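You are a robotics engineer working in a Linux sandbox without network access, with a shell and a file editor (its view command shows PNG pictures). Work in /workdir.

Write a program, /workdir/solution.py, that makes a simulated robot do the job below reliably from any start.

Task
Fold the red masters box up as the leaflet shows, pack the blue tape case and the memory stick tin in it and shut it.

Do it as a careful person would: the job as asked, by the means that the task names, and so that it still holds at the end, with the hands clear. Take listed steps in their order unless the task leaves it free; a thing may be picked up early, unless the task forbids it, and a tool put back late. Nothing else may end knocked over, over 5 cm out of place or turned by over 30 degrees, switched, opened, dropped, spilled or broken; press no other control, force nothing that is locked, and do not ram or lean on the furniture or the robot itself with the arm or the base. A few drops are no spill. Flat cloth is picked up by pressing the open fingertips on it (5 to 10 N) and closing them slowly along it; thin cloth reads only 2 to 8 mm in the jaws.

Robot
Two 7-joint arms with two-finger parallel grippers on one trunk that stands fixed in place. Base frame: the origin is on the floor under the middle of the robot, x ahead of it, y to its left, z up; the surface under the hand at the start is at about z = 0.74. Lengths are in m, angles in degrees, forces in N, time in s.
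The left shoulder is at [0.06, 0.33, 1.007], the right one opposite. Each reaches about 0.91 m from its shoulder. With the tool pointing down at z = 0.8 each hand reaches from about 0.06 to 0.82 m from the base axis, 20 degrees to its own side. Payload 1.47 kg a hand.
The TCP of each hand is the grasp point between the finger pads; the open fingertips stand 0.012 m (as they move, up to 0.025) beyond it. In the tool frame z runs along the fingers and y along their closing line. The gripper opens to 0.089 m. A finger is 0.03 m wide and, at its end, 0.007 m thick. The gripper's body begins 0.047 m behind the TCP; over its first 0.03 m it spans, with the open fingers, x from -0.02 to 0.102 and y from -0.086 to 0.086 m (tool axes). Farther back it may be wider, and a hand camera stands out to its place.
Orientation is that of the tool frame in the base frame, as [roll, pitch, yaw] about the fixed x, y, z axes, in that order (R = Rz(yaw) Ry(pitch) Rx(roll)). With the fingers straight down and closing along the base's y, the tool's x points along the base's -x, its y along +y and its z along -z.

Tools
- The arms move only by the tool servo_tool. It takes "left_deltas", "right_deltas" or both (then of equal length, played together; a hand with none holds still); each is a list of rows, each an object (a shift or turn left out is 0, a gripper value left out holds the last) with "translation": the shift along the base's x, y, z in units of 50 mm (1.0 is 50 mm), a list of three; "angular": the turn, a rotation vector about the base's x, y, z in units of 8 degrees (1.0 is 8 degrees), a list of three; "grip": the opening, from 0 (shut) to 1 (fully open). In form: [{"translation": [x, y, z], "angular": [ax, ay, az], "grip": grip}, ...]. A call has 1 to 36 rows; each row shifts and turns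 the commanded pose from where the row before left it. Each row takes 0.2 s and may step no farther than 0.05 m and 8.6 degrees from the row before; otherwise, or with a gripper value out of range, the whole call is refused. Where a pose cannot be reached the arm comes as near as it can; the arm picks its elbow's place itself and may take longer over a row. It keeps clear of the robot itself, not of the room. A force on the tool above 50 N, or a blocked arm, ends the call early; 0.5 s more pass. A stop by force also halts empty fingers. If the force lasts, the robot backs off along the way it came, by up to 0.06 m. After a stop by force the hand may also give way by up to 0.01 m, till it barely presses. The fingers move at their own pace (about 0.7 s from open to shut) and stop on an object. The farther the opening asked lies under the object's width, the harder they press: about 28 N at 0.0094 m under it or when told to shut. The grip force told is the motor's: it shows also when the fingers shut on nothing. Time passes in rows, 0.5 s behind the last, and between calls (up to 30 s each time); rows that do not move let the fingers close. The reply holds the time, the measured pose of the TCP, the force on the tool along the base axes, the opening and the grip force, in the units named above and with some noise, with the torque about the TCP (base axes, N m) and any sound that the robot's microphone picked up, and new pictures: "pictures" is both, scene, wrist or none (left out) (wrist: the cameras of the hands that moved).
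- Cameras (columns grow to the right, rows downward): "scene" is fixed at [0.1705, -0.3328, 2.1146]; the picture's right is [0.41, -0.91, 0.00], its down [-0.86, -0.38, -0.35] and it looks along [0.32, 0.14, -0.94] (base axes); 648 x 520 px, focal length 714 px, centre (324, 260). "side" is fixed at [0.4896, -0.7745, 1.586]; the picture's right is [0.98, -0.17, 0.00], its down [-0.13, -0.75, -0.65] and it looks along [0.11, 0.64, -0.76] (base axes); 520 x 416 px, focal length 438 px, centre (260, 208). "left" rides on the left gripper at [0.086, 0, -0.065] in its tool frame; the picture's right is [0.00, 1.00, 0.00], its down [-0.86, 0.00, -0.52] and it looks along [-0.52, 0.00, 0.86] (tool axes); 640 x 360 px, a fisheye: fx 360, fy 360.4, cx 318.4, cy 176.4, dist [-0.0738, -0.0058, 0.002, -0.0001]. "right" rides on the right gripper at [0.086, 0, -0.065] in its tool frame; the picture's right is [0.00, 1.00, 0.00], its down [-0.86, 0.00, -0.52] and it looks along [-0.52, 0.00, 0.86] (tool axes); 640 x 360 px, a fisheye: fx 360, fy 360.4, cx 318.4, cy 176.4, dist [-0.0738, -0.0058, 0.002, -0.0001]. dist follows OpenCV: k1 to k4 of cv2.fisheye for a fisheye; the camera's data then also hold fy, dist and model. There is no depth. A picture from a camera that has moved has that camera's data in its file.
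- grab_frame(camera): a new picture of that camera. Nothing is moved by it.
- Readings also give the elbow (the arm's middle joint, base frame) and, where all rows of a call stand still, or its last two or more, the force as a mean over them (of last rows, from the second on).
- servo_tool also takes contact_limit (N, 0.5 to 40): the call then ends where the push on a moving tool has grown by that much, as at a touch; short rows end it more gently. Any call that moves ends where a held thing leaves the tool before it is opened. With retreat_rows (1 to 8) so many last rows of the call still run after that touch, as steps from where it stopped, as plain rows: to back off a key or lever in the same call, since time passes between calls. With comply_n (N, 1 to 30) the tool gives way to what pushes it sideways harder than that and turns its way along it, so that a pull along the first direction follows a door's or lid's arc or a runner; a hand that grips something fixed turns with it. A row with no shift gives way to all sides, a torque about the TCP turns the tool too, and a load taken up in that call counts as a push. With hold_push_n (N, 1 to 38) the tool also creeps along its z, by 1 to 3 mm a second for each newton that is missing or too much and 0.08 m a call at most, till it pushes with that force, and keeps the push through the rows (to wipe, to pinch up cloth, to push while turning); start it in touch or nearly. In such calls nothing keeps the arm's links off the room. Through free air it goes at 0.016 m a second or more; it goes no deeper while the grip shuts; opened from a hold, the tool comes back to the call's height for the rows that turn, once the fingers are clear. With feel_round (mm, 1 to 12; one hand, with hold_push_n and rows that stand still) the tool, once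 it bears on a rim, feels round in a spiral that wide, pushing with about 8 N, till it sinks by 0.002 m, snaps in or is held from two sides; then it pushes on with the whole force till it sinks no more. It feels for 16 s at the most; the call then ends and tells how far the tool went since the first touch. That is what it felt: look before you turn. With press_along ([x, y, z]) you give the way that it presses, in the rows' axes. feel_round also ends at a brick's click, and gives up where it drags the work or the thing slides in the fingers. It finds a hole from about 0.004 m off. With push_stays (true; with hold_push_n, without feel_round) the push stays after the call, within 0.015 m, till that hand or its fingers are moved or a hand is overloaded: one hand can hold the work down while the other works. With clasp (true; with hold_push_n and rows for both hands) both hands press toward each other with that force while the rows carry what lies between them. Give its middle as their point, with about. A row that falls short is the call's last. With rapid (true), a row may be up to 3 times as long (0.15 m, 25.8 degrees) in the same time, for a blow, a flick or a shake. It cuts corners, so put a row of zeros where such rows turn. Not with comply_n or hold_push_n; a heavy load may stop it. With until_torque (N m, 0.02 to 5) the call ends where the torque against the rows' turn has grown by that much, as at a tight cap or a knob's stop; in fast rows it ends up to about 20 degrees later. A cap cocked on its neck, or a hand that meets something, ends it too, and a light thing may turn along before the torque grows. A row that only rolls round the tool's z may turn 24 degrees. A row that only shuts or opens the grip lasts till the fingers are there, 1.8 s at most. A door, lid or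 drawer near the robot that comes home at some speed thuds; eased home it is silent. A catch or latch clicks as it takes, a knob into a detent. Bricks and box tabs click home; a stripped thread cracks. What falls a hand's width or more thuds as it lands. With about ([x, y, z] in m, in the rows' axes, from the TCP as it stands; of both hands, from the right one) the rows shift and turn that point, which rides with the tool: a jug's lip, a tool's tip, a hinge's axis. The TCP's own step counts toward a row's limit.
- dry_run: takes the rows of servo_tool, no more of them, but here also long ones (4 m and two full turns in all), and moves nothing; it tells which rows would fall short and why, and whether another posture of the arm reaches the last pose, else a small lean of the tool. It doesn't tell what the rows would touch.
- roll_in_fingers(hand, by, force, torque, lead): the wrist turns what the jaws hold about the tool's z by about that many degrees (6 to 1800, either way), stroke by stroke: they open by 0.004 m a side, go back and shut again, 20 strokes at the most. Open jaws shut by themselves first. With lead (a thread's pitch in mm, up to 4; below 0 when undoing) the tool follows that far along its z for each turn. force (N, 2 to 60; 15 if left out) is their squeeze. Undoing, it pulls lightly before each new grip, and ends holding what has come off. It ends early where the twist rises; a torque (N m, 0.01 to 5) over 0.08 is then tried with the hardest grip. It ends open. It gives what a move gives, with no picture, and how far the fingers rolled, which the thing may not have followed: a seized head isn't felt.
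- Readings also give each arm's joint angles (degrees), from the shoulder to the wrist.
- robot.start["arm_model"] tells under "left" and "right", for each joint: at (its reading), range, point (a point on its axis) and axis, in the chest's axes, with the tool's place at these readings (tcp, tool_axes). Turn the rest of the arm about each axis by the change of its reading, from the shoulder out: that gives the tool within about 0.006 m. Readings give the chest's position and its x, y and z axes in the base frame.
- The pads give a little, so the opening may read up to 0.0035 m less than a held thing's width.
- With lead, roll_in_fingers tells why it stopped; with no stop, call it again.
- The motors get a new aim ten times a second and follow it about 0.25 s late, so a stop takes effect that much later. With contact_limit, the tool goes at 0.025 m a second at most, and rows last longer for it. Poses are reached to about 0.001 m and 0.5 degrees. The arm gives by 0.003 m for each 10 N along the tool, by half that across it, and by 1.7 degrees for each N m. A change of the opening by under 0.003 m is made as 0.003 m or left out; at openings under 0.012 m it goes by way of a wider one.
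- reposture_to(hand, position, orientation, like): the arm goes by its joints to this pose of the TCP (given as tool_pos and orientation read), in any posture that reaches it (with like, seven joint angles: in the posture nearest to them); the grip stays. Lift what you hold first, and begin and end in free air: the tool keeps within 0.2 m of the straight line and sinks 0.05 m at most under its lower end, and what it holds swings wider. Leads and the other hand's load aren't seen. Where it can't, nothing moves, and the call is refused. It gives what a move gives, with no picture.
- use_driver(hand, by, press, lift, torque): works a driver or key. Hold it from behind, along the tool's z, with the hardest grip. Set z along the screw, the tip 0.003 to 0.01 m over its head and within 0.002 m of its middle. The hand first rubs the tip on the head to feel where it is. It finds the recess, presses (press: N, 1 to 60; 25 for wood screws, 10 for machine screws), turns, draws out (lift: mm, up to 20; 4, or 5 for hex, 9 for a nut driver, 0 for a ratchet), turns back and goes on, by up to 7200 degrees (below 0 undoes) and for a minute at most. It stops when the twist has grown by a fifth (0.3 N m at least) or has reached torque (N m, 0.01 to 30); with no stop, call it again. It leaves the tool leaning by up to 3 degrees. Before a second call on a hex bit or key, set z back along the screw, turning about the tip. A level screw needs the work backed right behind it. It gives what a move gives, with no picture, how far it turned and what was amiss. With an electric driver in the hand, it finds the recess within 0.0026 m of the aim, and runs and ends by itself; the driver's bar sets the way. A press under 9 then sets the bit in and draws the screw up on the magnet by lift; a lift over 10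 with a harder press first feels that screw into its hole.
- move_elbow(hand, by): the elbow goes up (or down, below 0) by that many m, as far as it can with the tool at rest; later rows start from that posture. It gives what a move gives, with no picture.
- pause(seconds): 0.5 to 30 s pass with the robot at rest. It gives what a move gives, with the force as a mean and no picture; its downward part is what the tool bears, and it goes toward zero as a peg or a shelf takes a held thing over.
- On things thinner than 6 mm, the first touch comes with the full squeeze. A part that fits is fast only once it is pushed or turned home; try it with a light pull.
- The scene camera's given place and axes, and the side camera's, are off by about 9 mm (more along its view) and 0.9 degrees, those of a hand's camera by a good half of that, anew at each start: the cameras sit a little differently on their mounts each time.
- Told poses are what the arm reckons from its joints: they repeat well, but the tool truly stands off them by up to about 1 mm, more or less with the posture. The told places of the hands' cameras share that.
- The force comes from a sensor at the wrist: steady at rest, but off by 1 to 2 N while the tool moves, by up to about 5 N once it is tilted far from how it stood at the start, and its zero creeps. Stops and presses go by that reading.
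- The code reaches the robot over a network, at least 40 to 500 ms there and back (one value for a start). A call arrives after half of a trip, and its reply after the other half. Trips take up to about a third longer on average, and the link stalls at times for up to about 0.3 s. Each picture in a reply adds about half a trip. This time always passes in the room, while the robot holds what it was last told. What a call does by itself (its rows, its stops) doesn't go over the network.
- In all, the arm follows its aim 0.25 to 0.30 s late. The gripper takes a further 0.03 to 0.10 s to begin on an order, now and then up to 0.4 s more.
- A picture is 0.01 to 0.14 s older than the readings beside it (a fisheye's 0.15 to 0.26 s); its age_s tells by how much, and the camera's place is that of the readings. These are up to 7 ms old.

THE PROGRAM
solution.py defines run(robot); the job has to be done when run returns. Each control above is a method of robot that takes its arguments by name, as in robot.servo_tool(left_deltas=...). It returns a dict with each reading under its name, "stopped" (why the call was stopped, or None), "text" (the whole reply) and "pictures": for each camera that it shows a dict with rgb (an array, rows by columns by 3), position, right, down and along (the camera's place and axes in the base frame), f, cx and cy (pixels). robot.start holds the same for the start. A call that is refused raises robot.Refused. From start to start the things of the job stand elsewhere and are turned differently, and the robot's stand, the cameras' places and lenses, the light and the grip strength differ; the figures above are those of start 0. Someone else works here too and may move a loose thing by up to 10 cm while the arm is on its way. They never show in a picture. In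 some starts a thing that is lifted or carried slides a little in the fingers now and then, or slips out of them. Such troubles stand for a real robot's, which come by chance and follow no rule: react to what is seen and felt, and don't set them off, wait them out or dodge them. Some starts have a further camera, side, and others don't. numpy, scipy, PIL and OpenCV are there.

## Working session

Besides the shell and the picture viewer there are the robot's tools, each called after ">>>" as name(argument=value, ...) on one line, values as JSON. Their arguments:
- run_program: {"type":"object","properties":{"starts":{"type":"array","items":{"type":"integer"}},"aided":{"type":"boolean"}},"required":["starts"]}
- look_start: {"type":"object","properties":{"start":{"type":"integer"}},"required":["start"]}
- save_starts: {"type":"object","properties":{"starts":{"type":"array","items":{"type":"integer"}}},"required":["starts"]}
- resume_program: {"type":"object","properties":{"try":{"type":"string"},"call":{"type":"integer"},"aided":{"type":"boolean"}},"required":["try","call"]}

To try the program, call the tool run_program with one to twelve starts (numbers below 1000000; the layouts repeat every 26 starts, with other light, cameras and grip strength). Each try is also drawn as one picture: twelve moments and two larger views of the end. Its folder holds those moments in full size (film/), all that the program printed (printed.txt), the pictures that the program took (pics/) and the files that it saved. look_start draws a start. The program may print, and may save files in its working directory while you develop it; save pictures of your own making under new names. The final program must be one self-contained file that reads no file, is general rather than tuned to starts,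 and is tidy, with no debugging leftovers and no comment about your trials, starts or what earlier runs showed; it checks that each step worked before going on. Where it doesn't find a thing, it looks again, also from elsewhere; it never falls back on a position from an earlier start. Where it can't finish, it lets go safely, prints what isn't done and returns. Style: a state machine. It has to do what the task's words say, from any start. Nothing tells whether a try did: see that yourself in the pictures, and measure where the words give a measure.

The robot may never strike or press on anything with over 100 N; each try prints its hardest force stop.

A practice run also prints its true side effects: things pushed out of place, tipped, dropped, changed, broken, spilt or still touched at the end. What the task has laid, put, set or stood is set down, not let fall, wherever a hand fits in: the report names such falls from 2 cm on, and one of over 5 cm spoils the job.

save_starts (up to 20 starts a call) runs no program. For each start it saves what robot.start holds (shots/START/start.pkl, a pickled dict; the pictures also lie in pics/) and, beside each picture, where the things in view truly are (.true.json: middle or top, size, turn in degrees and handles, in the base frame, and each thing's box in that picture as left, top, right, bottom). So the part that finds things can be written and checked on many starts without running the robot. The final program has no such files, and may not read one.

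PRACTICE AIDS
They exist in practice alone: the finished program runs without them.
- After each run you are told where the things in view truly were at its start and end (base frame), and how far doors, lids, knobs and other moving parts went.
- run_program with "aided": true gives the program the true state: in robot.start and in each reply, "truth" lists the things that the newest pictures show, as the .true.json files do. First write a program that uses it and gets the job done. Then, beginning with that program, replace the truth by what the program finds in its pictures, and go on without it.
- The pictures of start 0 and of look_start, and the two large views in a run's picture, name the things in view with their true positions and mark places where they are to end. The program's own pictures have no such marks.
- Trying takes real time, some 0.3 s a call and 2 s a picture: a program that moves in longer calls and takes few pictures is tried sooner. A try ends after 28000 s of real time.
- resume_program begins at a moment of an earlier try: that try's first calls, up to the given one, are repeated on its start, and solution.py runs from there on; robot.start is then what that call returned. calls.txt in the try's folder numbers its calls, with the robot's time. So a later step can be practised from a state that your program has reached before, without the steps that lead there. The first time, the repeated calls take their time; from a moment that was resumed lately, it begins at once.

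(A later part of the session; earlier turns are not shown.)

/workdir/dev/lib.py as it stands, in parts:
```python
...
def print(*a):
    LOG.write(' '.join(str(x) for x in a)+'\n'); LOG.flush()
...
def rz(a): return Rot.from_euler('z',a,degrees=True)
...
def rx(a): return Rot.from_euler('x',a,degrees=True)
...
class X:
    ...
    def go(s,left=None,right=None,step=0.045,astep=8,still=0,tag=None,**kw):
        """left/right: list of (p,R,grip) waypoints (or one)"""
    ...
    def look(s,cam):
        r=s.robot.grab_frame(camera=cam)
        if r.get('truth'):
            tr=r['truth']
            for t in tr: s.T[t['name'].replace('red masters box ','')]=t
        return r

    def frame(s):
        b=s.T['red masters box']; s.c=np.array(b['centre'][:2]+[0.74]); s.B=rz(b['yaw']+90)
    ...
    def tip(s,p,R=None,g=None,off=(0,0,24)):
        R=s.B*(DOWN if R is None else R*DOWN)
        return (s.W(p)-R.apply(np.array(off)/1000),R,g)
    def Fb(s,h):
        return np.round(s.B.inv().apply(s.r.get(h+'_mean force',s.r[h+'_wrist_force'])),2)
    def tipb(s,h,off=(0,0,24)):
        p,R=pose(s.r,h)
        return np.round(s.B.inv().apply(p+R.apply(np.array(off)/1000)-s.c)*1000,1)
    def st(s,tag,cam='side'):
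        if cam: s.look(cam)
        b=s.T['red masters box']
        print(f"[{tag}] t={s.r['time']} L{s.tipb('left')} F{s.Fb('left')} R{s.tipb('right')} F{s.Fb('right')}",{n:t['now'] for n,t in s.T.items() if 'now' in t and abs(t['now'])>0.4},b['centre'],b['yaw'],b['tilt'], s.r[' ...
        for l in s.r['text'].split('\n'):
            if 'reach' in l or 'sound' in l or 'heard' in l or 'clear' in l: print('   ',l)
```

```bash
cd /workdir; d=$(ls -d runs/* | tail -1); echo $d; cut -c1-260 $d/log.txt
```

```text
runs/005_start25
[above] t=2.5 l p=[0.5754 0.1425 0.8234] o=[180.0, -0.1, 174.2] F=[0.58, -0.13, -0.21] op=0.0 g=23.2 q=[33.4, 25.7, -14.8, 108.5, 8.8, 46.9, -171.8]
[above] t=2.5 r p=[ 0.5547 -0.0567  0.8215] o=[154.8, 0.0, 174.0] F=[0.63, 0.49, -0.14] op=0.0 g=21.7 q=[140.6, -53.0, -112.0, 115.6, -43.8, 36.0, -125.6]
[above] t=4.0 l p=[0.5743 0.1327 0.7689] o=[180.0, -0.1, 174.2] F=[0.28, -0.19, -0.22] op=0.0 g=22.7 q=[32.5, 32.0, -12.4, 108.9, 10.2, 40.3, -171.7]
[above] t=4.0 r p=[ 0.5548 -0.0567  0.773 ] o=[154.8, 0.0, 174.1] F=[0.29, -0.03, -0.33] op=0.0 g=22.3 q=[144.4, -56.8, -118.3, 114.9, -48.6, 31.3, -124.4]
[touch] t=5.6 l p=[0.5742 0.1326 0.7643] o=[180.0, -0.1, 174.2] F=[0.4, -0.1, 0.3] op=0.0 g=22.6 q=[27.9, 32.0, -7.4, 109.1, 6.2, 39.3, -169.0]
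   STOP stopped in row 4 (left hand): the force on the tool changed by as much as was asked; the commanded pose now lies on the row's line, as far along as the tool got
[touch] t=5.6 L[ -0.5 140.3   0.3] F[ 0.41 -0.06  0.3 ] R[ -0.  -39.7  11.5] F[-0.01  0.1  -0.1 ] {} [0.56, -0.007, 0.741] -96.0 0 stopped in row 4 (left hand): the force on the tool changed by as much as was asked; the commanded pose now lies on the row's lin
[hover] t=6.9 L[  0.3 140.2   1.5] F[-0.03 -0.07  0.07] R[  0.  -39.8  11.5] F[0.   0.15 0.  ] {} [0.56, -0.007, 0.741] -96.0 0 
[press] t=9.2 r p=[ 0.5555 -0.056   0.7669] o=[154.8, 0.0, 174.0] F=[0.0, -0.1, 1.9] op=0.0 g=22.2 q=[145.0, -57.5, -119.1, 114.5, -49.3, 30.9, -124.2]
   STOP stopped in row 8 (right hand): the force on the tool changed by as much as was asked; the commanded pose now lies on the row's line, as far along as the tool got
[press] t=10.5 L[  0.3 140.2   1.5] F[-0.03 -0.    0.07] R[  0.6 -39.1   5.1] F[0.31 0.19 1.82] {} [0.561, -0.006, 0.741] -96.0 0 
[y138] t=12.1 L[  0.6 138.6   1.5] F[ 0.11 -0.04 -0.06] R[  0.6 -39.1   5.1] F[0.47 0.31 1.94] {} [0.561, -0.006, 0.741] -96.0 0 
[y137] t=13.5 L[  0.8 137.4   1.6] F[ 0.11 -0.07 -0.08] R[  0.6 -39.1   5.1] F[0.48 0.27 1.97] {} [0.561, -0.006, 0.741] -96.0 0 
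[y136] t=14.8 L[  0.9 136.4   1.7] F[0.07 0.11 0.04] R[  0.6 -39.1   5.1] F[0.47 0.25 1.97] {} [0.561, -0.006, 0.741] -96.0 0 
[y135] t=16.1 L[  0.2 135.5   2.4] F[0.17 0.97 1.12] R[  0.5 -39.2   5.1] F[ 0.17 -0.23  2.15] {} [0.56, -0.007, 0.741] -95.0 0 
[y134] t=17.5 L[  0.3 135.3   2.2] F[-0.7   1.65  2.69] R[  0.5 -39.2   5.1] F[ 0.1  -0.53  1.93] {} [0.56, -0.007, 0.741] -95.0 0 
[a10] t=19.2 L[  0.6 133.7   7.6] F[ 0.03  0.11 -0.05] R[  0.5 -39.2   5.1] F[-0.06 -0.62  1.96] {} [0.56, -0.007, 0.741] -95.0 0 
[a20] t=21.2 L[  0.7 131.9  13.6] F[-0.02 -0.   -0.1 ] R[  0.5 -39.2   5.1] F[-0.11 -0.6   1.94] {} [0.56, -0.007, 0.741] -95.0 0 
[a30] t=23.3 L[  0.6 129.8  19.5] F[0.04 0.04 0.03] R[  0.5 -39.2   5.1] F[-0.07 -0.54  1.94] {} [0.56, -0.007, 0.741] -95.0 0 
[a45] t=25.5 L[  0.6 124.   26.8] F[-0.05  0.04  0.04] R[  0.5 -39.2   5.1] F[-0.09 -0.59  2.  ] {} [0.56, -0.007, 0.741] -95.0 0 
[rel] t=27.1 L[  0.5 150.2  40.8] F[-0.1   0.11  0.14] R[ -0.  -39.7   5.1] F[0.3  0.18 2.19] {} [0.56, -0.007, 0.741] -95.0 0 
[rel] t=29.0 L[  0.2 150.4  80.7] F[-0.08 -0.16  0.18] R[ -1.3 -40.8  79.3] F[-0.18 -0.19  0.45] {} [0.56, -0.007, 0.742] -95.0 0 
```

```bash
cd /workdir; sed -i "s/b\['tilt'\], s.r\['stopped'\] or '')/b['tilt'], (s.r['stopped'] or '')[:60])/" dev/lib.py
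cat > dev/e2.py <<'E'
def run(robot):
    x=X(robot); x.frame()
    RT=rx(25)  # tool leaning to the right
    x.go(left=x.tip([0,150,60],g=0),right=x.tip([0,-40,60],RT,g=0),still=3)
    x.go(left=x.tip([0,140,5]),right=x.tip([0,-40,12],RT),still=2)
    x.go(right=x.tip([0,-40,0],RT),step=0.002,still=2); x.st('press')
    for name,R,g,off in (('outer',rx(0),0,(0,-7,24)),('outer lean in',rx(8),0,(0,-7,24)),('outer lean out',rx(-8),0,(0,-7,24)),('pad',rx(0),0.8,(0,35.5,19)),('narrow',rz(90),0,(-15,0,24))):
        print('=====',name)
        T=lambda p:x.tip(p,R,g,off)
        x.go(left=T([0,140,25]),still=4)
        x.go(left=T([0,135,9]),still=1)
        x.go(left=T([0,135,-8]),step=0.002,contact_limit=2)
        x.go(left=(None,None),still=2); 
        z0=x.tipb('left',off)[2]; print('z0',z0,x.Fb('left'))
        for y in (131,130,129,128,127,126,125):
            x.go(left=T([0,y,z0-0.2]),still=2); print(y,x.tipb('left',off),x.Fb('left'),x.Fb('right'))
            if x.Fb('left')[1]>4: break
        Rr=y-91.5
        for a in (3,6,10,20,30):
            x.go(left=T([0,91.5+Rr*np.cos(np.radians(a)),z0+Rr*np.sin(np.radians(a))]),step=0.003,still=2); print(a,x.tipb('left',off),x.Fb('left'),x.Fb('right'))
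        x.st('up')
        x.go(left=T([0,140,25]),still=2); x.st('rel')
        if x.T['left side']['now']>3: break
    x.go(left=x.tip([0,150,80]),right=x.tip([0,-40,80],RT),still=2); x.st('rel')
E
cat dev/lib.py dev/e2.py > solution.py
cat > L <<'E'
#!/bin/bash
d=$(ls -d /workdir/runs/* | sort -V | tail -1); echo $d; cut -c1-${1:-250} $d/log.txt
E
chmod +x L
```

```text
(no output)
```

>>> run_program(starts=[25], aided=true)

```text
start 25: the program ran to its end; ended at 135 s after 101 calls; force stops 0; side effects: none; picture: runs/006_start25/film.png
truly, at the start (base frame, m): red masters box middle [0.56, -0.007, 0.741], turned -96.0 degrees; blue tape case middle [0.416, 0.279, 0.748], turned -84.0 degrees; red masters box inside top [0.562, -0.007, 0.743], turned -96.0 degrees; memory stick tin middle [0.495, -0.238, 0.748], turned -86.0 degrees; red masters box right front ear middle [0.458, -0.108, 0.741], turned to 0.0 degrees (shut 90.0, open 0.0); red masters box right side middle [0.549, -0.117, 0.741], turned to 0.0 degrees (shut 90.0, open 0.0); red masters box right back ear middle [0.639, -0.126, 0.741], turned to 0.0 degrees (shut 90.0, open 0.0); red masters box left front ear middle [0.479, 0.112, 0.741], turned to 0.0 degrees (shut 90.0, open 0.0); red masters box front wall middle [0.469, 0.002, 0.741], turned to -0.0 degrees (shut 90.0, open 0.0); red masters box wall top middle [0.447, 0.004, 0.741], turned to 0.0 degrees (shut 90.0, open 0.0); red masters box inner wall middle [0.425, 0.006, 0.741], turned to 0.0 degrees (shut 90.0, open 0.0); red masters box left side middle [0.571, 0.103, 0.741], turned to 0.0 degrees (shut 90.0, open 0.0); red masters box back wall middle [0.65, -0.016, 0.741], turned to 0.0 degrees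 (shut 90.0, open 0.0); red masters box right lid wing middle [0.728, -0.125, 0.741], turned to 0.0 degrees (shut 90.0, open 0.0); red masters box left back ear middle [0.66, 0.094, 0.741], turned to 0.0 degrees (shut 90.0, open 0.0); box leaflet middle [0.776, -0.38, 0.873], turned -74.0 degrees
truly, at the end (base frame, m): red masters box middle [0.56, -0.012, 0.742], turned -95.0 degrees; blue tape case middle [0.416, 0.279, 0.748], turned -84.0 degrees; red masters box inside top [0.562, -0.012, 0.743], turned -95.0 degrees; memory stick tin middle [0.495, -0.238, 0.748], turned -86.0 degrees; red masters box left side middle [0.571, 0.099, 0.741], turned to -0.0 degrees (shut 90.0, open 0.0); red masters box right side middle [0.55, -0.122, 0.742], turned to 0.0 degrees (shut 90.0, open 0.0); red masters box left back ear middle [0.66, 0.09, 0.742], turned to 0.0 degrees (shut 90.0, open 0.0); red masters box left front ear middle [0.48, 0.107, 0.742], turned to 0.0 degrees (shut 90.0, open 0.0); red masters box front wall middle [0.47, -0.003, 0.742], turned to 0.0 degrees (shut 90.0, open 0.0); red masters box back wall middle [0.651, -0.02, 0.742], turned to -0.0 degrees (shut 90.0, open 0.0); red masters box right front ear middle [0.459, -0.113, 0.742], turned to 0.0 degrees (shut 90.0, open 0.0); red masters box right back ear middle [0.64, -0.13, 0.742], turned to 0.0 degrees (shut 90.0, open 0.0); red masters box wall top middle [0.448, -0.001, 0.742], turned to -0.0 degrees (shut 90.0, open 0.0); red masters box inner wall middle [0.426, 0.001, 0.742], turned to -0.0 degrees (shut 90.0, open 0.0); red masters box lid middle [0.736, -0.028, 0.741], turned to 0.0 degrees (shut 90.0, open 0.0); red masters box left lid wing middle [0.748, 0.072, 0.742],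 turned to 0.0 degrees (shut 90.0, open 0.0)
truly, parts that move: red masters box right front ear turns from 90 (shut) to 0 (open) degrees: 0 at the start, 0 to 0 on the way, 0 at the end; red masters box right side turns from 90 (shut) to 0 (open) degrees: 0 at the start, 0 to 0 on the way, 0 at the end; red masters box right back ear turns from 90 (shut) to 0 (open) degrees: 0 at the start, 0 to 0 on the way, 0 at the end; red masters box left front ear turns from 90 (shut) to 0 (open) degrees: 0 at the start, 0 to 0 on the way, 0 at the end; red masters box front wall turns from 90 (shut) to 0 (open) degrees: -0 at the start, -0 to -0 on the way, 0 at the end; red masters box wall top turns from 90 (shut) to 0 (open) degrees: 0 at the start, 0 to 0 on the way, -0 at the end; red masters box inner wall turns from 90 (shut) to 0 (open) degrees: 0 at the start, 0 to 0 on the way, -0 at the end; red masters box left side turns from 90 (shut) to 0 (open) degrees: 0 at the start, 0 to 0 on the way, -0 at the end
```

```bash
cd /workdir; ./L
```

```text
/workdir/runs/006_start25
[press] t=6.4 L[ -0.9 140.2   5.1] F[ 0.15  0.05 -0.04] R[  0.3 -38.9   4.6] F[-2.49 -1.33  7.84] {} [0.56, -0.007, 0.741] -96.0 0 
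===== outer
z0 0.5 [ 0.1  -0.15  0.24]
131 [  0.  131.2   0.6] [-0.05  0.06  0.01] [-0.07  0.08  2.2 ]
130 [  0.1 130.1   0.5] [-0.14  0.09  0.06] [-0.03  0.16  2.2 ]
129 [  0.  129.2   0.8] [-0.07  0.52  0.26] [-0.06  0.15  2.23]
128 [  0.2 128.7   0.7] [-0.3   1.54  0.28] [-0.21 -0.42  2.37]
127 [  0.7 127.2   0.6] [-0.2   2.35  0.32] [-0.36 -1.44  2.61]
126 [  0.9 127.2   0.5] [-1.09  2.59  1.96] [-0.03 -1.21  2.09]
125 [  0.3 124.8   0.5] [0.09 0.66 0.06] [-0.59 -1.3   2.33]
3 [  0.1 124.9   1.4] [-0.08  0.    0.09] [-0.72 -0.64  2.06]
6 [  0.1 124.8   3.6] [-0.15  0.15  0.02] [-0.72 -0.45  2.16]
10 [ -0.1 124.7   6.2] [-0.17  0.09 -0.07] [-0.72 -0.41  2.2 ]
20 [  1.  123.2  11.4] [-0.01 -0.04  0.09] [-0.67 -0.34  2.18]
30 [  0.4 120.5  17.1] [-0.1  -0.    0.02] [-0.48 -0.31  2.18]
[up] t=29.3 L[  0.5 127.5  17.1] F[-0.1  -0.    0.02] R[  0.4 -39.    5.1] F[-0.48 -0.31  2.18] {} [0.56, -0.011, 0.741] -95.0 0 
[rel] t=31.0 L[  0.3 146.9  25. ] F[-0.09  0.25  0.12] R[  0.4 -39.    5.1] F[-0.35  0.04  2.09] {} [0.56, -0.011, 0.741] -95.0 0 
===== outer lean in
z0 0.1 [-0.06  0.11  0.11]
131 [  0.1 131.6  -0. ] [-0.18  0.01  0.04] [-0.14 -0.17  0.8 ]
130 [  0.3 130.6  -0. ] [-0.11  0.06  0.07] [-0.11 -0.17  0.78]
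129 [ -0.5 129.4   0.1] [-0.03  0.07 -0.04] [-0.1  -0.18  0.77]
128 [ -0.3 128.3   0.2] [-0.07  0.04 -0.05] [-0.06 -0.18  0.74]
127 [ -0.4 127.4   0.1] [-0.06 -0.03 -0.02] [-0.02 -0.17  0.72]
126 [ -0.2 126.3  -0. ] [-0.1  -0.12 -0.03] [-0.04 -0.19  0.7 ]
125 [ -0.1 125.3   0.2] [-0.11 -0.09  0.08] [-0.09 -0.22  0.7 ]
3 [ -0.4 125.5   2.2] [-0.16 -0.08 -0.1 ] [-0.09 -0.22  0.68]
6 [ -0.3 125.5   3.2] [-0.09 -0.14 -0.19] [-0.11 -0.24  0.67]
10 [ -0.2 124.9   5.7] [-0.09 -0.11 -0.12] [-0.05 -0.26  0.63]
20 [  0.4 123.4  11.5] [-0.25 -0.01 -0.1 ] [-0.09 -0.28  0.67]
30 [ -0.6 121.4  16.8] [-0.06  0.09 -0.11] [-0.03 -0.28  0.64]
[up] t=54.0 L[ -0.6 128.4  17.7] F[-0.06  0.09 -0.11] R[  0.4 -39.    5.3] F[-0.03 -0.28  0.64] {} [0.56, -0.011, 0.741] -95.0 0 
[rel] t=55.6 L[ -0.5 147.4  25.7] F[-0.18  0.07  0.02] R[  0.4 -39.1   5.3] F[-0.08 -0.37  0.75] {} [0.56, -0.011, 0.741] -95.0 0 
===== outer lean out
z0 1.9 [-0.2  -0.09  0.16]
131 [ -0.4 130.2   1.8] [-0.01  0.02  0.04] [ 0.03 -0.23  0.25]
130 [ -0.3 129.4   2.1] [-0.09 -0.08  0.08] [ 0.06 -0.21  0.19]
129 [ -0.  128.3   2. ] [-0.06  0.    0.15] [ 0.07 -0.2   0.19]
128 [  0.1 127.5   2. ] [-0.06  0.05  0.03] [ 0.08 -0.22  0.21]
127 [ -0.8 126.2   2. ] [-0.08  0.11  0.05] [ 0.11 -0.24  0.21]
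126 [ -0.5 125.4   2.1] [-0.17  0.09  0.09] [ 0.12 -0.29  0.21]
125 [ -0.3 124.5   2.1] [-0.15  0.26  0.29] [ 0.12 -0.29  0.2 ]
3 [ -0.4 124.2   3.2] [-0.19  0.08 -0.06] [ 0.13 -0.32  0.2 ]
6 [ -0.4 124.4   4.9] [-0.11 -0.07 -0.02] [ 0.15 -0.33  0.18]
10 [ -0.2 123.3   7.2] [-0.09 -0.17  0.06] [ 0.17 -0.29  0.2 ]
20 [ -0.2 122.3  13.7] [-0.22 -0.15  0.01] [ 0.17 -0.29  0.22]
30 [  0.  119.9  18.4] [-0.2  -0.06 -0.07] [ 0.17 -0.28  0.22]
[up] t=78.6 L[  0.  126.8  17.4] F[-0.2  -0.06 -0.07] R[  0.4 -39.1   5.4] F[ 0.17 -0.28  0.22] {} [0.56, -0.011, 0.742] -95.0 0 
[rel] t=80.2 L[ -0.9 146.5  23.7] F[-0.09  0.01  0.13] R[  0.4 -38.8   5.4] F[ 0.14 -0.25  0.21] {} [0.56, -0.011, 0.742] -95.0 0 
===== pad
z0 2.5 [-0.29  0.13  0.5 ]
131 [ -0.4 131.    2.6] [-0.1  -0.02  0.24] [ 0.23 -0.24  0.12]
130 [ -0.2 130.    2.5] [0.   0.07 0.19] [ 0.26 -0.24  0.1 ]
129 [ -0.1 129.    2.6] [-0.02  0.06  0.16] [ 0.25 -0.24  0.1 ]
128 [ -0.  128.    2.6] [0.02 0.   0.17] [ 0.27 -0.26  0.1 ]
127 [  0.1 126.8   2.6] [ 0.08 -0.03  0.09] [ 0.27 -0.29  0.08]
126 [ -0.7 125.9   2.7] [-0.08  0.07  0.04] [ 0.28 -0.3   0.06]
125 [ -0.5 125.    2.5] [-0.14  0.02  0.  ] [ 0.27 -0.28  0.07]
3 [ -0.3 125.    4.7] [-0.09  0.05 -0.03] [ 0.29 -0.32  0.1 ]
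6 [ -0.4 124.8   5.5] [-0.13 -0.07 -0.05] [ 0.3  -0.3   0.08]
10 [ -0.3 124.5   8.7] [-0.16  0.   -0.02] [ 0.31 -0.28  0.07]
20 [ -0.2 123.2  13.9] [-0.1   0.04  0.03] [ 0.31 -0.29  0.05]
30 [ -0.  120.2  19.3] [-0.07  0.07  0.03] [ 0.3  -0.27  0.07]
[up] t=103.2 L[-0.1 84.7 14.3] F[-0.07  0.07  0.03] R[  0.3 -38.9   5.4] F[ 0.3  -0.27  0.07] {} [0.56, -0.011, 0.742] -95.0 0 
[rel] t=104.8 L[ -0.7 103.7  20.1] F[0.04 0.01 0.25] R[  0.3 -39.    5.4] F[ 0.31 -0.29  0.08] {} [0.56, -0.011, 0.742] -95.0 0 
===== narrow
z0 3.3 [ 0.2  -0.15  0.54]
131 [  0.  130.9   3.4] [-0.16 -0.27  0.3 ] [ 0.39 -0.27  0.02]
130 [  0.2 130.    3.5] [-0.13 -0.13  0.19] [ 0.42 -0.25  0.  ]
129 [  0.6 129.1   3.5] [-0.07  0.03  0.24] [ 0.42 -0.27 -0.03]
128 [  0.8 128.    3.6] [-0.14 -0.    0.17] [ 0.44 -0.31 -0.01]
127 [  0.8 126.9   3.4] [-0.17  0.04  0.17] [ 0.43 -0.32  0.01]
126 [ -0.1 126.    3.4] [-0.1   0.03  0.17] [ 0.47 -0.3   0.  ]
125 [ -0.2 124.8   3.6] [-0.07 -0.08  0.24] [ 0.47 -0.26 -0.02]
3 [  0.  125.1   4.5] [-0.02 -0.05  0.08] [ 0.44 -0.27 -0.03]
6 [ -0.2 124.9   6.5] [-0.05 -0.06  0.04] [ 0.41 -0.26 -0.03]
10 [  0.6 124.    8.6] [-0.14 -0.02  0.04] [ 0.36 -0.26 -0.01]
20 [ -0.2 122.6  14.5] [-0.23 -0.1  -0.03] [ 0.34 -0.25 -0.04]
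30 [ -0.2 119.9  19.6] [-0.22  0.01  0.13] [ 0.32 -0.26 -0.06]
[up] t=129.5 L[ -0.2 104.9  19.6] F[-0.22  0.01  0.13] R[  0.3 -38.9   5.4] F[ 0.32 -0.26 -0.06] {} [0.56, -0.012, 0.742] -95.0 0 
[rel] t=131.2 L[ -0.2 125.1  24.6] F[-0.26  0.13  0.06] R[  0.3 -38.9   5.4] F[ 0.31 -0.25 -0.04] {} [0.56, -0.012, 0.742] -95.0 0 
[rel] t=135.0 L[  0.1 149.9  80.2] F[-0.14 -0.23  0.05] R[  0.2 -38.8  85.9] F[ 0.39 -0.43  0.05] {} [0.56, -0.012, 0.742] -95.0 0 
```

```bash
cd /workdir; cat > dev/e2.py <<'E'
def run(robot):
    x=X(robot); x.frame()
    RT=rx(25)  # tool leaning to the right
    x.go(left=x.tip([0,150,60],g=0),right=x.tip([0,-40,60],RT,g=0),still=3)
    x.go(left=x.tip([0,145,15]),right=x.tip([0,-40,6],RT),still=2)
    x.go(right=(None,None),still=5,hold_push_n=20,push_stays=True); x.st('press')
    for name,R,g,off in (('outer',rx(0),0,(0,-7,24)),('outer lean in',rx(8),0,(0,-7,24)),('outer lean out',rx(-8),0,(0,-7,24)),('pad',rx(0),0.8,(0,35.5,19)),('narrow',rz(90),0,(-15,0,24))):
        print('=====',name)
        x.frame()
        T=lambda p:x.tip(p,R,g,off)
        x.go(left=T([0,140,25]),still=4)
        x.go(left=T([0,136,9]),still=1)
        x.go(left=T([0,136,-8]),step=0.002,contact_limit=2)
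        x.go(left=(None,None),still=2); 
        z0=x.tipb('left',off)[2]; print('z0',z0,x.Fb('left'))
        for y in (131,129.5,128,126.5,125,123.5,122):
            x.go(left=T([0,y,z0-0.3]),still=2); print(y,x.tipb('left',off),x.Fb('left'),x.Fb('right'))
            if x.Fb('left')[1]>4: break
        Rr=y-91.5
        for a in (5,10,25):
            x.go(left=T([0,91.5+Rr*np.cos(np.radians(a)),z0+Rr*np.sin(np.radians(a))]),step=0.003,still=2); print(a,x.tipb('left',off),x.Fb('left'),x.Fb('right'))
        x.st('up')
        x.go(left=T([0,140,25]),still=2); x.st('rel')
        if x.T['left side']['now']>3: break
    x.go(left=x.tip([0,150,80]),right=x.tip([0,-40,80],RT),still=2); x.st('rel')
E
cat dev/lib.py dev/e2.py > solution.py
```

```text
(no output)
```

>>> run_program(starts=[25], aided=true)

```text
start 25: the program ran to its end; ended at 116 s after 86 calls; force stops 0; side effects: none; picture: runs/007_start25/film.png
truly, at the start (base frame, m): red masters box middle [0.56, -0.007, 0.741], turned -96.0 degrees; blue tape case middle [0.416, 0.279, 0.748], turned -84.0 degrees; red masters box inside top [0.562, -0.007, 0.743], turned -96.0 degrees; memory stick tin middle [0.495, -0.238, 0.748], turned -86.0 degrees; red masters box right front ear middle [0.458, -0.108, 0.741], turned to 0.0 degrees (shut 90.0, open 0.0); red masters box right side middle [0.549, -0.117, 0.741], turned to 0.0 degrees (shut 90.0, open 0.0); red masters box right back ear middle [0.639, -0.126, 0.741], turned to 0.0 degrees (shut 90.0, open 0.0); red masters box left front ear middle [0.479, 0.112, 0.741], turned to 0.0 degrees (shut 90.0, open 0.0); red masters box front wall middle [0.469, 0.002, 0.741], turned to -0.0 degrees (shut 90.0, open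 0.0); red masters box wall top middle [0.447, 0.004, 0.741], turned to 0.0 degrees (shut 90.0, open 0.0); red masters box inner wall middle [0.425, 0.006, 0.741], turned to 0.0 degrees (shut 90.0, open 0.0); red masters box left side middle [0.571, 0.103, 0.741], turned to 0.0 degrees (shut 90.0, open 0.0); red masters box back wall middle [0.65, -0.016, 0.741], turned to 0.0 degrees (shut 90.0, open 0.0); red masters box right lid wing middle [0.728, -0.125, 0.741], turned to 0.0 degrees (shut 90.0, open 0.0); red masters box left back ear middle [0.66, 0.094, 0.741], turned to 0.0 degrees (shut 90.0, open 0.0); box leaflet middle [0.776, -0.38, 0.873], turned -74.0 degrees
truly, at the end (base frame, m): red masters box middle [0.562, 0.0, 0.741], turned -95.0 degrees; blue tape case middle [0.416, 0.279, 0.748], turned -84.0 degrees; red masters box inside top [0.564, 0.0, 0.743], turned -95.0 degrees; memory stick tin middle [0.495, -0.238, 0.748], turned -86.0 degrees; red masters box right side middle [0.552, -0.11, 0.742], turned to 0.0 degrees (shut 90.0, open 0.0); red masters box left side middle [0.572, 0.11, 0.741], turned to 0.0 degrees (shut 90.0, open 0.0); red masters box front wall middle [0.472, 0.008, 0.742], turned to 0.0 degrees (shut 90.0, open 0.0); red masters box back wall middle [0.652, -0.008, 0.741], turned to -0.0 degrees (shut 90.0, open 0.0); red masters box right front ear middle [0.46, -0.101, 0.742], turned to 0.0 degrees (shut 90.0, open 0.0); red masters box right back ear middle [0.641, -0.118, 0.742], turned to 0.0 degrees (shut 90.0, open 0.0); red masters box left back ear middle [0.662, 0.102, 0.742], turned to 0.0 degrees (shut 90.0, open 0.0); red masters box left front ear middle [0.481, 0.118, 0.742], turned to 0.0 degrees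 (shut 90.0, open 0.0); red masters box wall top middle [0.449, 0.01, 0.742], turned to -0.0 degrees (shut 90.0, open 0.0); red masters box inner wall middle [0.427, 0.012, 0.742], turned to -0.0 degrees (shut 90.0, open 0.0); red masters box lid middle [0.737, -0.016, 0.741], turned to 0.0 degrees (shut 90.0, open 0.0); red masters box right lid wing middle [0.731, -0.117, 0.742], turned to 0.0 degrees (shut 90.0, open 0.0)
truly, parts that move: red masters box right front ear turns from 90 (shut) to 0 (open) degrees: 0 at the start, 0 to 0 on the way, 0 at the end; red masters box right side turns from 90 (shut) to 0 (open) degrees: 0 at the start, 0 to 0 on the way, 0 at the end; red masters box right back ear turns from 90 (shut) to 0 (open) degrees: 0 at the start, 0 to 0 on the way, 0 at the end; red masters box left front ear turns from 90 (shut) to 0 (open) degrees: 0 at the start, 0 to 0 on the way, 0 at the end; red masters box front wall turns from 90 (shut) to 0 (open) degrees: -0 at the start, -0 to -0 on the way, 0 at the end; red masters box wall top turns from 90 (shut) to 0 (open) degrees: 0 at the start, 0 to 0 on the way, -0 at the end; red masters box inner wall turns from 90 (shut) to 0 (open) degrees: 0 at the start, 0 to 0 on the way, -0 at the end; red masters box left side turns from 90 (shut) to 0 (open) degrees: 0 at the start, 0 to 7 on the way, 0 at the end
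```

```bash
cd /workdir; ./L
```

```text
/workdir/runs/007_start25
[press] t=6.0 L[ -0.6 144.9  15.4] F[ 0.08  0.04 -0.06] R[  2.9 -33.9   3.9] F[-2.69 -5.51 14.55] {} [0.563, -0.002, 0.741] -96.0 0 
===== outer
z0 0.6 [-0.05 -0.03 -0.02]
131 [ -0.  130.5   0.7] [-0.05  0.27  0.38] [-2.95 -6.01 18.55]
129.5 [  0.1 129.6   0.4] [-0.15  0.75  1.22] [-2.81 -5.82 18.46]
128 [ -0.  129.1   0.4] [-0.08  2.67  0.51] [-2.78 -5.81 18.48]
126.5 [  0.  129.    0.5] [-0.54  4.06  0.91] [-2.72 -5.76 18.42]
5 [  0.  129.2   2.6] [ 0.85  3.77 -1.08] [-2.81 -5.77 18.51]
10 [ -0.  125.6   7. ] [ 0.13  0.69 -0.28] [-2.62 -5.54 18.31]
25 [  0.6 122.7  15.4] [-0.09 -0.02  0.04] [-2.47 -5.35 18.25]
[up] t=22.9 L[  0.6 129.7  15.4] F[-0.09 -0.02  0.04] R[  0.9 -38.2   4. ] F[-2.47 -5.35 18.25] {'left side': 0.7} [0.564, -0.001, 0.741] -96.0 0 
[rel] t=24.5 L[ -0.  146.8  25.1] F[-0.14  0.1   0.32] R[  0.9 -38.1   4. ] F[-2.31 -5.03 18.13] {'left side': 0.7} [0.564, -0.001, 0.741] -96.0 0 
===== outer lean in
z0 0.5 [-0.14 -0.04 -0.01]
131 [  0.3 130.3   0.2] [-0.11 -0.06  0.15] [-2.04 -5.35 18.4 ]
129.5 [  0.3 129.4   0.2] [-0.06  0.42  1.06] [-1.96 -5.16 18.31]
128 [  0.1 129.    0.1] [0.09 2.37 0.55] [-1.96 -5.16 18.37]
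126.5 [  0.5 129.   -0.1] [-0.41  3.88  1.01] [-1.89 -5.12 18.3 ]
125 [  0.5 128.8  -0.1] [-0.97  5.07  1.46] [-1.87 -5.07 18.32]
5 [  0.3 128.6   1.7] [ 0.34  4.78 -0.79] [-1.92 -5.09 18.42]
10 [  0.1 128.2   4.2] [ 0.51  5.29 -1.9 ] [-1.9  -5.12 18.46]
25 [  0.5 121.4  14.3] [-0.13  0.08 -0.07] [-1.73 -4.92 18.31]
[up] t=42.4 L[  0.5 128.4  15.2] F[-0.13  0.08 -0.07] R[  0.2 -38.6   4.2] F[-1.73 -4.92 18.31] {} [0.564, -0.001, 0.741] -95.0 0 
[rel] t=44.0 L[  0.4 146.6  24.9] F[-0.15 -0.05  0.1 ] R[  0.2 -38.5   4.1] F[-1.36 -5.3  19.09] {} [0.564, -0.001, 0.741] -95.0 0 
===== outer lean out
z0 2.3 [-0.08  0.06  0.13]
131 [ -0.2 130.    2.2] [-0.12  0.01  0.13] [-0.96 -4.91 19.3 ]
129.5 [  0.2 129.2   1.9] [-0.02  0.71  1.3 ] [-0.87 -4.9  19.28]
128 [  0.  127.6   3.3] [-0.41  1.7   2.64] [-0.76 -4.77 19.16]
126.5 [  0.4 126.6   3.4] [-0.82  2.5   4.12] [-0.73 -4.74 19.18]
125 [  1.  125.    3.8] [-0.94  2.48  4.12] [-0.7  -4.71 19.14]
123.5 [  0.8 123.8   4. ] [-0.02  2.31  3.87] [-0.78 -4.71 19.18]
122 [  0.6 122.7   4. ] [0.06 2.04 3.57] [-0.78 -4.68 19.19]
5 [ -0.3 121.1   4.7] [-0.07  0.38  0.64] [-0.81 -4.7  19.24]
10 [ -0.3 121.    7.6] [-0.07 -0.06  0.11] [-0.76 -4.59 19.22]
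25 [  0.5 118.6  15.2] [-0.07 -0.02 -0.07] [-0.7  -4.54 19.16]
[up] t=64.5 L[  0.5 125.5  14.2] F[-0.07 -0.02 -0.07] R[ -0.6 -38.3   4. ] F[-0.7  -4.54 19.16] {} [0.564, 0.0, 0.741] -95.0 0 
[rel] t=66.1 L[  0.  146.1  23.9] F[-0.17  0.19  0.14] R[ -0.6 -38.2   4. ] F[-0.73 -4.1  19.04] {} [0.564, 0.0, 0.741] -95.0 0 
===== pad
z0 2.7 [-0.03 -0.    0.17]
131 [  0.2 130.9   2.6] [0.02 0.15 0.5 ] [-0.5  -3.76 18.96]
129.5 [  0.  129.    2.6] [-0.05  0.12  0.16] [-1.15 -4.51 20.53]
128 [  0.5 128.    2.5] [0.03 0.75 1.17] [-1.15 -4.57 20.76]
126.5 [ -0.  126.1   2.7] [-0.16  0.06  0.17] [-1.13 -4.5  20.76]
125 [  0.3 125.1   2.3] [0.01 0.56 1.06] [-1.04 -4.39 20.69]
123.5 [  0.1 122.9   2.9] [-0.08 -0.05  0.3 ] [-1.03 -4.35 20.69]
122 [  0.4 121.7   2.6] [-0.01  0.42  1.11] [-0.95 -4.25 20.64]
5 [  0.1 121.9   5. ] [-0.15  0.04  0.04] [-0.9 -4.2 20.6]
10 [  0.9 120.9   8.3] [-0.2   0.03  0.02] [-0.85 -4.15 20.63]
25 [  1.  119.   15.6] [-0.19 -0.04 -0.09] [-0.79 -4.01 20.61]
[up] t=86.6 L[ 0.8 83.5 10.5] F[-0.19 -0.04 -0.09] R[ -0.3 -38.8   3.9] F[-0.79 -4.01 20.61] {} [0.564, 0.0, 0.741] -95.0 0 
[rel] t=88.2 L[  0.2 104.6  20.3] F[-0.29  0.1   0.22] R[ -0.1 -38.7   3.9] F[-0.68 -4.03 20.56] {} [0.564, 0.0, 0.741] -95.0 0 
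===== narrow
z0 3.7 [-0.07 -0.04  0.15]
131 [ -0.2 131.2   3.3] [-0.48  0.28  1.92] [-0.36 -3.62 20.29]
129.5 [  0.3 130.1   3.5] [-0.67  0.59  1.67] [-0.31 -3.51 20.22]
128 [  0.4 128.3   3.5] [-0.36  1.    1.76] [-0.29 -3.53 20.26]
126.5 [  0.2 126.5   3.5] [-0.61  0.26  1.19] [-0.24 -3.44 20.19]
125 [ -0.  125.3   3.6] [-0.08  0.22  0.29] [-0.34 -3.47 20.27]
123.5 [  0.5 123.1   3.5] [-0.09  0.64  1.53] [-0.24 -3.4  20.22]
122 [  0.4 122.7   3.5] [-0.08  1.48  2.4 ] [-0.24 -3.39 20.19]
5 [  0.1 122.4   5.9] [-0.18  0.    0.03] [-0.27 -3.34 20.18]
10 [  0.6 122.    9. ] [-0.16 -0.09  0.1 ] [-0.3  -3.35 20.17]
25 [  0.  119.5  16.5] [0.03 0.01 0.08] [-0.19 -3.29 20.12]
[up] t=110.3 L[  0.  104.5  16.4] F[0.03 0.01 0.08] R[ -0.  -38.3   3.9] F[-0.19 -3.29 20.12] {} [0.564, 0.001, 0.741] -95.0 0 
[rel] t=111.9 L[ -0.5 125.2  24.6] F[-0.02  0.13  0.1 ] R[ -0.  -38.3   3.9] F[-0.05 -2.86 19.96] {} [0.564, 0.001, 0.741] -95.0 0 
[rel] t=115.8 L[  0.3 150.6  79.6] F[-0.04  0.03  0.07] R[ -3.3 -38.8  66.6] F[ 0.47 -0.28  0.05] {} [0.562, 0.0, 0.741] -95.0 0 
```

```bash
cd /workdir; cat > dev/e2.py <<'E'
def run(robot):
    x=X(robot); x.frame()
    RT=rx(25)  # tool leaning to the right
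    x.go(left=x.tip([0,150,60],g=0),right=x.tip([0,-40,60],RT,g=0),still=3)
    x.go(left=x.tip([0,145,15]),right=x.tip([0,-40,6],RT),still=2)
    x.go(right=(None,None),still=5,hold_push_n=25,push_stays=True,press_along=[0,0,-1]); x.st('press')
    for name,R,g,off,pre in (('pad',rx(-4),0.8,(0,35.5,19),6),('outer',rx(2),0,(0,-7,24),8),('narrow',rz(90),0,(15,0,24),8)):
        print('=====',name)
        x.frame()
        T=lambda p:x.tip(p,R,g,off)
        x.go(left=T([0,140,25]),still=4)
        x.go(left=T([0,136,9]),still=1)
        x.go(left=T([0,136,-8]),step=0.002,contact_limit=2)
        x.go(left=(None,None),still=2); 
        z0=x.tipb('left',off)[2]; print('z0',z0,x.Fb('left'))
        y=129.3-pre
        x.go(left=T([0,y,z0-0.6]),step=0.003,still=2); print(y,x.tipb('left',off),x.Fb('left'),x.Fb('right'))
        Rr=y-91.5
        for a in (5,10,15,20,30,40):
            x.go(left=T([0,91.5+Rr*np.cos(np.radians(a)),z0+38*np.sin(np.radians(a))]),step=0.003,still=2); x.look('side'); print(a,x.tipb('left',off),x.Fb('left'),x.Fb('right'),x.T['left side']['now'])
        x.st('up')
        x.go(left=T([0,140,25]),still=2); x.st('rel')
        if x.T['left side']['now']>3: break
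    x.go(left=x.tip([0,150,80]),right=x.tip([0,-40,80],RT),still=2); x.st('rel')
E
cat dev/lib.py dev/e2.py > solution.py
```

```text
(no output)
```

>>> run_program(starts=[25], aided=true)

```text
start 25: the program ran to its end; ended at 78 s after 66 calls; force stops 0; side effects: none; picture: runs/008_start25/film.png
truly, at the start (base frame, m): red masters box middle [0.56, -0.007, 0.741], turned -96.0 degrees; blue tape case middle [0.416, 0.279, 0.748], turned -84.0 degrees; red masters box inside top [0.562, -0.007, 0.743], turned -96.0 degrees; memory stick tin middle [0.495, -0.238, 0.748], turned -86.0 degrees; red masters box right front ear middle [0.458, -0.108, 0.741], turned to 0.0 degrees (shut 90.0, open 0.0); red masters box right side middle [0.549, -0.117, 0.741], turned to 0.0 degrees (shut 90.0, open 0.0); red masters box right back ear middle [0.639, -0.126, 0.741], turned to 0.0 degrees (shut 90.0, open 0.0); red masters box left front ear middle [0.479, 0.112, 0.741], turned to 0.0 degrees (shut 90.0, open 0.0); red masters box front wall middle [0.469, 0.002, 0.741], turned to -0.0 degrees (shut 90.0, open 0.0); red masters box wall top middle [0.447, 0.004, 0.741], turned to 0.0 degrees (shut 90.0, open 0.0); red masters box inner wall middle [0.425, 0.006, 0.741], turned to 0.0 degrees (shut 90.0, open 0.0); red masters box left side middle [0.571, 0.103, 0.741], turned to 0.0 degrees (shut 90.0, open 0.0); red masters box back wall middle [0.65, -0.016, 0.741], turned to 0.0 degrees (shut 90.0, open 0.0); red masters box right lid wing middle [0.728, -0.125, 0.741], turned to 0.0 degrees (shut 90.0, open 0.0); red masters box left back ear middle [0.66, 0.094, 0.741], turned to 0.0 degrees (shut 90.0, open 0.0); box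 leaflet middle [0.776, -0.38, 0.873], turned -74.0 degrees
truly, at the end (base frame, m): red masters box middle [0.561, -0.007, 0.742], turned -95.0 degrees; blue tape case middle [0.416, 0.279, 0.748], turned -84.0 degrees; red masters box inside top [0.563, -0.007, 0.743], turned -95.0 degrees; memory stick tin middle [0.495, -0.238, 0.748], turned -86.0 degrees; red masters box right side middle [0.551, -0.117, 0.742], turned to 0.0 degrees (shut 90.0, open 0.0); red masters box left side middle [0.571, 0.104, 0.742], turned to 0.1 degrees (shut 90.0, open 0.0); red masters box back wall middle [0.651, -0.015, 0.742], turned to -0.0 degrees (shut 90.0, open 0.0); red masters box front wall middle [0.471, 0.002, 0.742], turned to 0.0 degrees (shut 90.0, open 0.0); red masters box right back ear middle [0.64, -0.125, 0.742], turned to 0.0 degrees (shut 90.0, open 0.0); red masters box right front ear middle [0.459, -0.108, 0.742], turned to 0.0 degrees (shut 90.0, open 0.0); red masters box left back ear middle [0.661, 0.095, 0.742], turned to 0.0 degrees (shut 90.0, open 0.0); red masters box left front ear middle [0.48, 0.112, 0.742], turned to 0.0 degrees (shut 90.0, open 0.0); red masters box wall top middle [0.448, 0.004, 0.742], turned to -0.0 degrees (shut 90.0, open 0.0); red masters box inner wall middle [0.426, 0.006, 0.742], turned to -0.0 degrees (shut 90.0, open 0.0); red masters box lid middle [0.737, -0.023, 0.741], turned to 0.0 degrees (shut 90.0, open 0.0); red masters box right lid wing middle [0.73, -0.124, 0.742], turned to 0.0 degrees (shut 90.0, open 0.0)
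truly, parts that move: red masters box right front ear turns from 90 (shut) to 0 (open) degrees: 0 at the start, 0 to 0 on the way, 0 at the end; red masters box right side turns from 90 (shut) to 0 (open) degrees: 0 at the start, 0 to 0 on the way, 0 at the end; red masters box right back ear turns from 90 (shut) to 0 (open) degrees: 0 at the start, 0 to 0 on the way, 0 at the end; red masters box left front ear turns from 90 (shut) to 0 (open) degrees: 0 at the start, 0 to 0 on the way, 0 at the end; red masters box front wall turns from 90 (shut) to 0 (open) degrees: -0 at the start, -0 to -0 on the way, 0 at the end; red masters box wall top turns from 90 (shut) to 0 (open) degrees: 0 at the start, 0 to 0 on the way, -0 at the end; red masters box inner wall turns from 90 (shut) to 0 (open) degrees: 0 at the start, 0 to 0 on the way, -0 at the end; red masters box left side turns from 90 (shut) to 0 (open) degrees: 0 at the start, 0 to 10.9 on the way, 0.1 at the end
```

```bash
cd /workdir; ./L
```

```text
/workdir/runs/008_start25
[press] t=6.0 L[ -0.7 144.9  15.5] F[ 0.09  0.05 -0.07] R[  1.3 -38.4   3.8] F[-5.16 -5.89 19.28] {} [0.561, -0.006, 0.741] -95.0 0 
===== pad
z0 0.2 [ 0.05 -0.22  0.04]
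123.30000000000001 [  0.5 128.6  -0.5] [-2.58  7.66  3.63] [-5.43 -6.16 23.97]
5 [  0.6 128.8   1.1] [-0.74  7.5  -0.69] [-5.52 -6.27 24.17] 2.7
10 [  0.5 128.4   3.6] [-0.72  7.32 -1.39] [-5.42 -6.22 24.1 ] 6.0
15 [  0.7 128.1   6.4] [-0.4   7.06 -2.41] [-5.35 -6.19 24.09] 10.4
20 [  0.8 121.2  12.7] [-0.25 -0.07  0.14] [-5.04 -5.85 23.89] 0.1
30 [  0.4 118.9  18.8] [-0.12  0.01 -0.01] [-4.85 -5.67 23.79] 0.1
40 [  0.5 115.6  24.2] [-0.04 -0.15 -0.07] [-4.69 -5.48 23.73] 0.1
[up] t=25.9 L[ 0.4 79.9 21.8] F[-0.04 -0.15 -0.07] R[  0.7 -38.7   3.7] F[-4.69 -5.48 23.73] {} [0.562, -0.005, 0.741] -95.0 0 
[rel] t=27.8 L[  1.  103.5  22.3] F[-0.    0.23  0.11] R[  0.8 -38.7   3.7] F[-4.41 -5.05 23.49] {} [0.562, -0.005, 0.741] -95.0 0 
===== outer
z0 0.4 [ 0.61 -0.39  1.5 ]
121.30000000000001 [  0.4 128.2   0.3] [-2.79  7.97  4.53] [-3.25 -4.82 24.58]
5 [  0.6 128.    1.7] [ 0.25  6.46 -0.73] [-3.5  -4.96 24.84] 2.1
10 [  0.5 127.5   4.4] [ 1.9   7.16 -1.56] [-3.55 -5.01 24.91] 6.3
15 [  0.6 127.1   7.5] [ 0.91  6.94 -2.34] [-3.46 -4.99 24.88] 10.9
20 [  0.5 119.5  13.1] [-0.05 -0.12  0.06] [-3.12 -4.67 24.64] 0.0
30 [  0.8 117.6  19.3] [-0.01 -0.02 -0.11] [-3.06 -4.58 24.55] 0.0
40 [ -0.1 114.2  24.7] [-0.04  0.01  0.07] [-3.   -4.49 24.46] 0.0
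[up] t=47.5 L[ -0.1 121.2  24.9] F[-0.04  0.01  0.07] R[  0.3 -39.4   3.7] F[-3.   -4.49 24.46] {} [0.563, -0.005, 0.741] -95.0 0 
[rel] t=49.4 L[ -0.  146.8  25.6] F[-0.02  0.17 -0.02] R[  0.4 -39.4   3.7] F[-3.2  -4.47 24.49] {} [0.563, -0.005, 0.741] -95.0 0 
===== narrow
z0 1.0 [0.   0.1  0.22]
121.30000000000001 [  0.8 129.4   0.3] [-2.15  9.98  3.61] [-2.82 -4.34 24.28]
5 [  0.7 129.1   2. ] [ 0.38  9.42 -0.97] [-3.   -4.58 24.53] 2.5
10 [  0.8 128.8   5.2] [ 0.85  9.13 -1.93] [-3.04 -4.69 24.59] 7.2
15 [  0.9 128.5   7.6] [ 0.82  9.85 -2.4 ] [-3.01 -4.76 24.59] 10.8
20 [  0.2 118.7  13. ] [ 0.05  1.72 -0.45] [-2.78 -4.55 24.41] 0.1
30 [  0.4 117.1  19.7] [-0.17 -0.02 -0.08] [-2.67 -4.42 24.35] 0.1
40 [  0.2 113.8  25.5] [-0.16 -0.02 -0.09] [-2.54 -4.31 24.25] 0.1
[up] t=71.6 L[  0.2 128.8  25.4] F[-0.16 -0.02 -0.09] R[ -0.3 -39.3   3.7] F[-2.54 -4.31 24.25] {} [0.563, -0.005, 0.741] -95.0 0 
[rel] t=73.5 L[  0.3 154.   24.4] F[-0.07  0.14 -0.03] R[ -0.3 -39.2   3.7] F[-2.35 -4.   24.08] {} [0.563, -0.005, 0.741] -95.0 0 
[rel] t=77.4 L[  0.4 150.1  79.1] F[-0.07 -0.15 -0.09] R[ -1.8 -40.7  65.8] F[ 0.27 -0.37  0.01] {} [0.561, -0.007, 0.742] -95.0 0 
```

```bash
cd /workdir; cat > dev/e2.py <<'E'
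def run(robot):
    x=X(robot); x.frame()
    RT=rx(25)  # tool leaning to the right
    x.go(left=x.tip([0,150,60],g=0),right=x.tip([0,-40,60],RT,g=0),still=3)
    x.go(left=x.tip([0,145,15]),right=x.tip([0,-40,6],RT),still=2)
    x.go(right=(None,None),still=5,hold_push_n=30,push_stays=True,press_along=[0,0,-1]); x.st('press')
    for name,R,g,off,pre in (('outer',rx(2),0,(0,-7,24),14),('narrow',rz(90),0,(15,0,24),12),('pad',rx(-4),0.8,(0,35.5,19),13),):
        print('=====',name)
        x.frame()
        T=lambda p:x.tip(p,R,g,off)
        x.go(left=T([0,140,25]),still=4)
        x.go(left=T([0,136,9]),still=1)
        x.go(left=T([0,136,-8]),step=0.002,contact_limit=2)
        x.go(left=(None,None),still=2); 
        z0=x.tipb('left',off)[2]; print('z0',z0,x.Fb('left'))
        y=129.3-pre
        x.go(left=T([0,y,z0-0.6]),step=0.003,still=2); print(y,x.tipb('left',off),x.Fb('left'),x.Fb('right'))
        for a in (5,10,15,20,25,30,35,40,50,60,70,80,90):
            p=pre*np.interp(a,[30,60],[1,0.3])
            x.go(left=T([0,91.5-p+38*np.cos(np.radians(a)),min(20,z0+38*np.sin(np.radians(a)))]),step=0.003,still=2); x.look('side'); print(a,x.tipb('left',off),x.Fb('left'),x.Fb('right'),x.T['left side']['now'])
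            if a>10 and x.T['left side']['now']<3: break
        x.st('up')
        x.go(left=T([0,140,25]),still=2); x.st('rel')
        if x.T['left side']['now']>3: break
    robot.pause(seconds=10); x.st('later')
    x.go(left=x.tip([0,150,80]),right=x.tip([0,-40,80],RT),still=2); x.st('rel')
E
cat dev/lib.py dev/e2.py > solution.py
```

```text
(no output)
```

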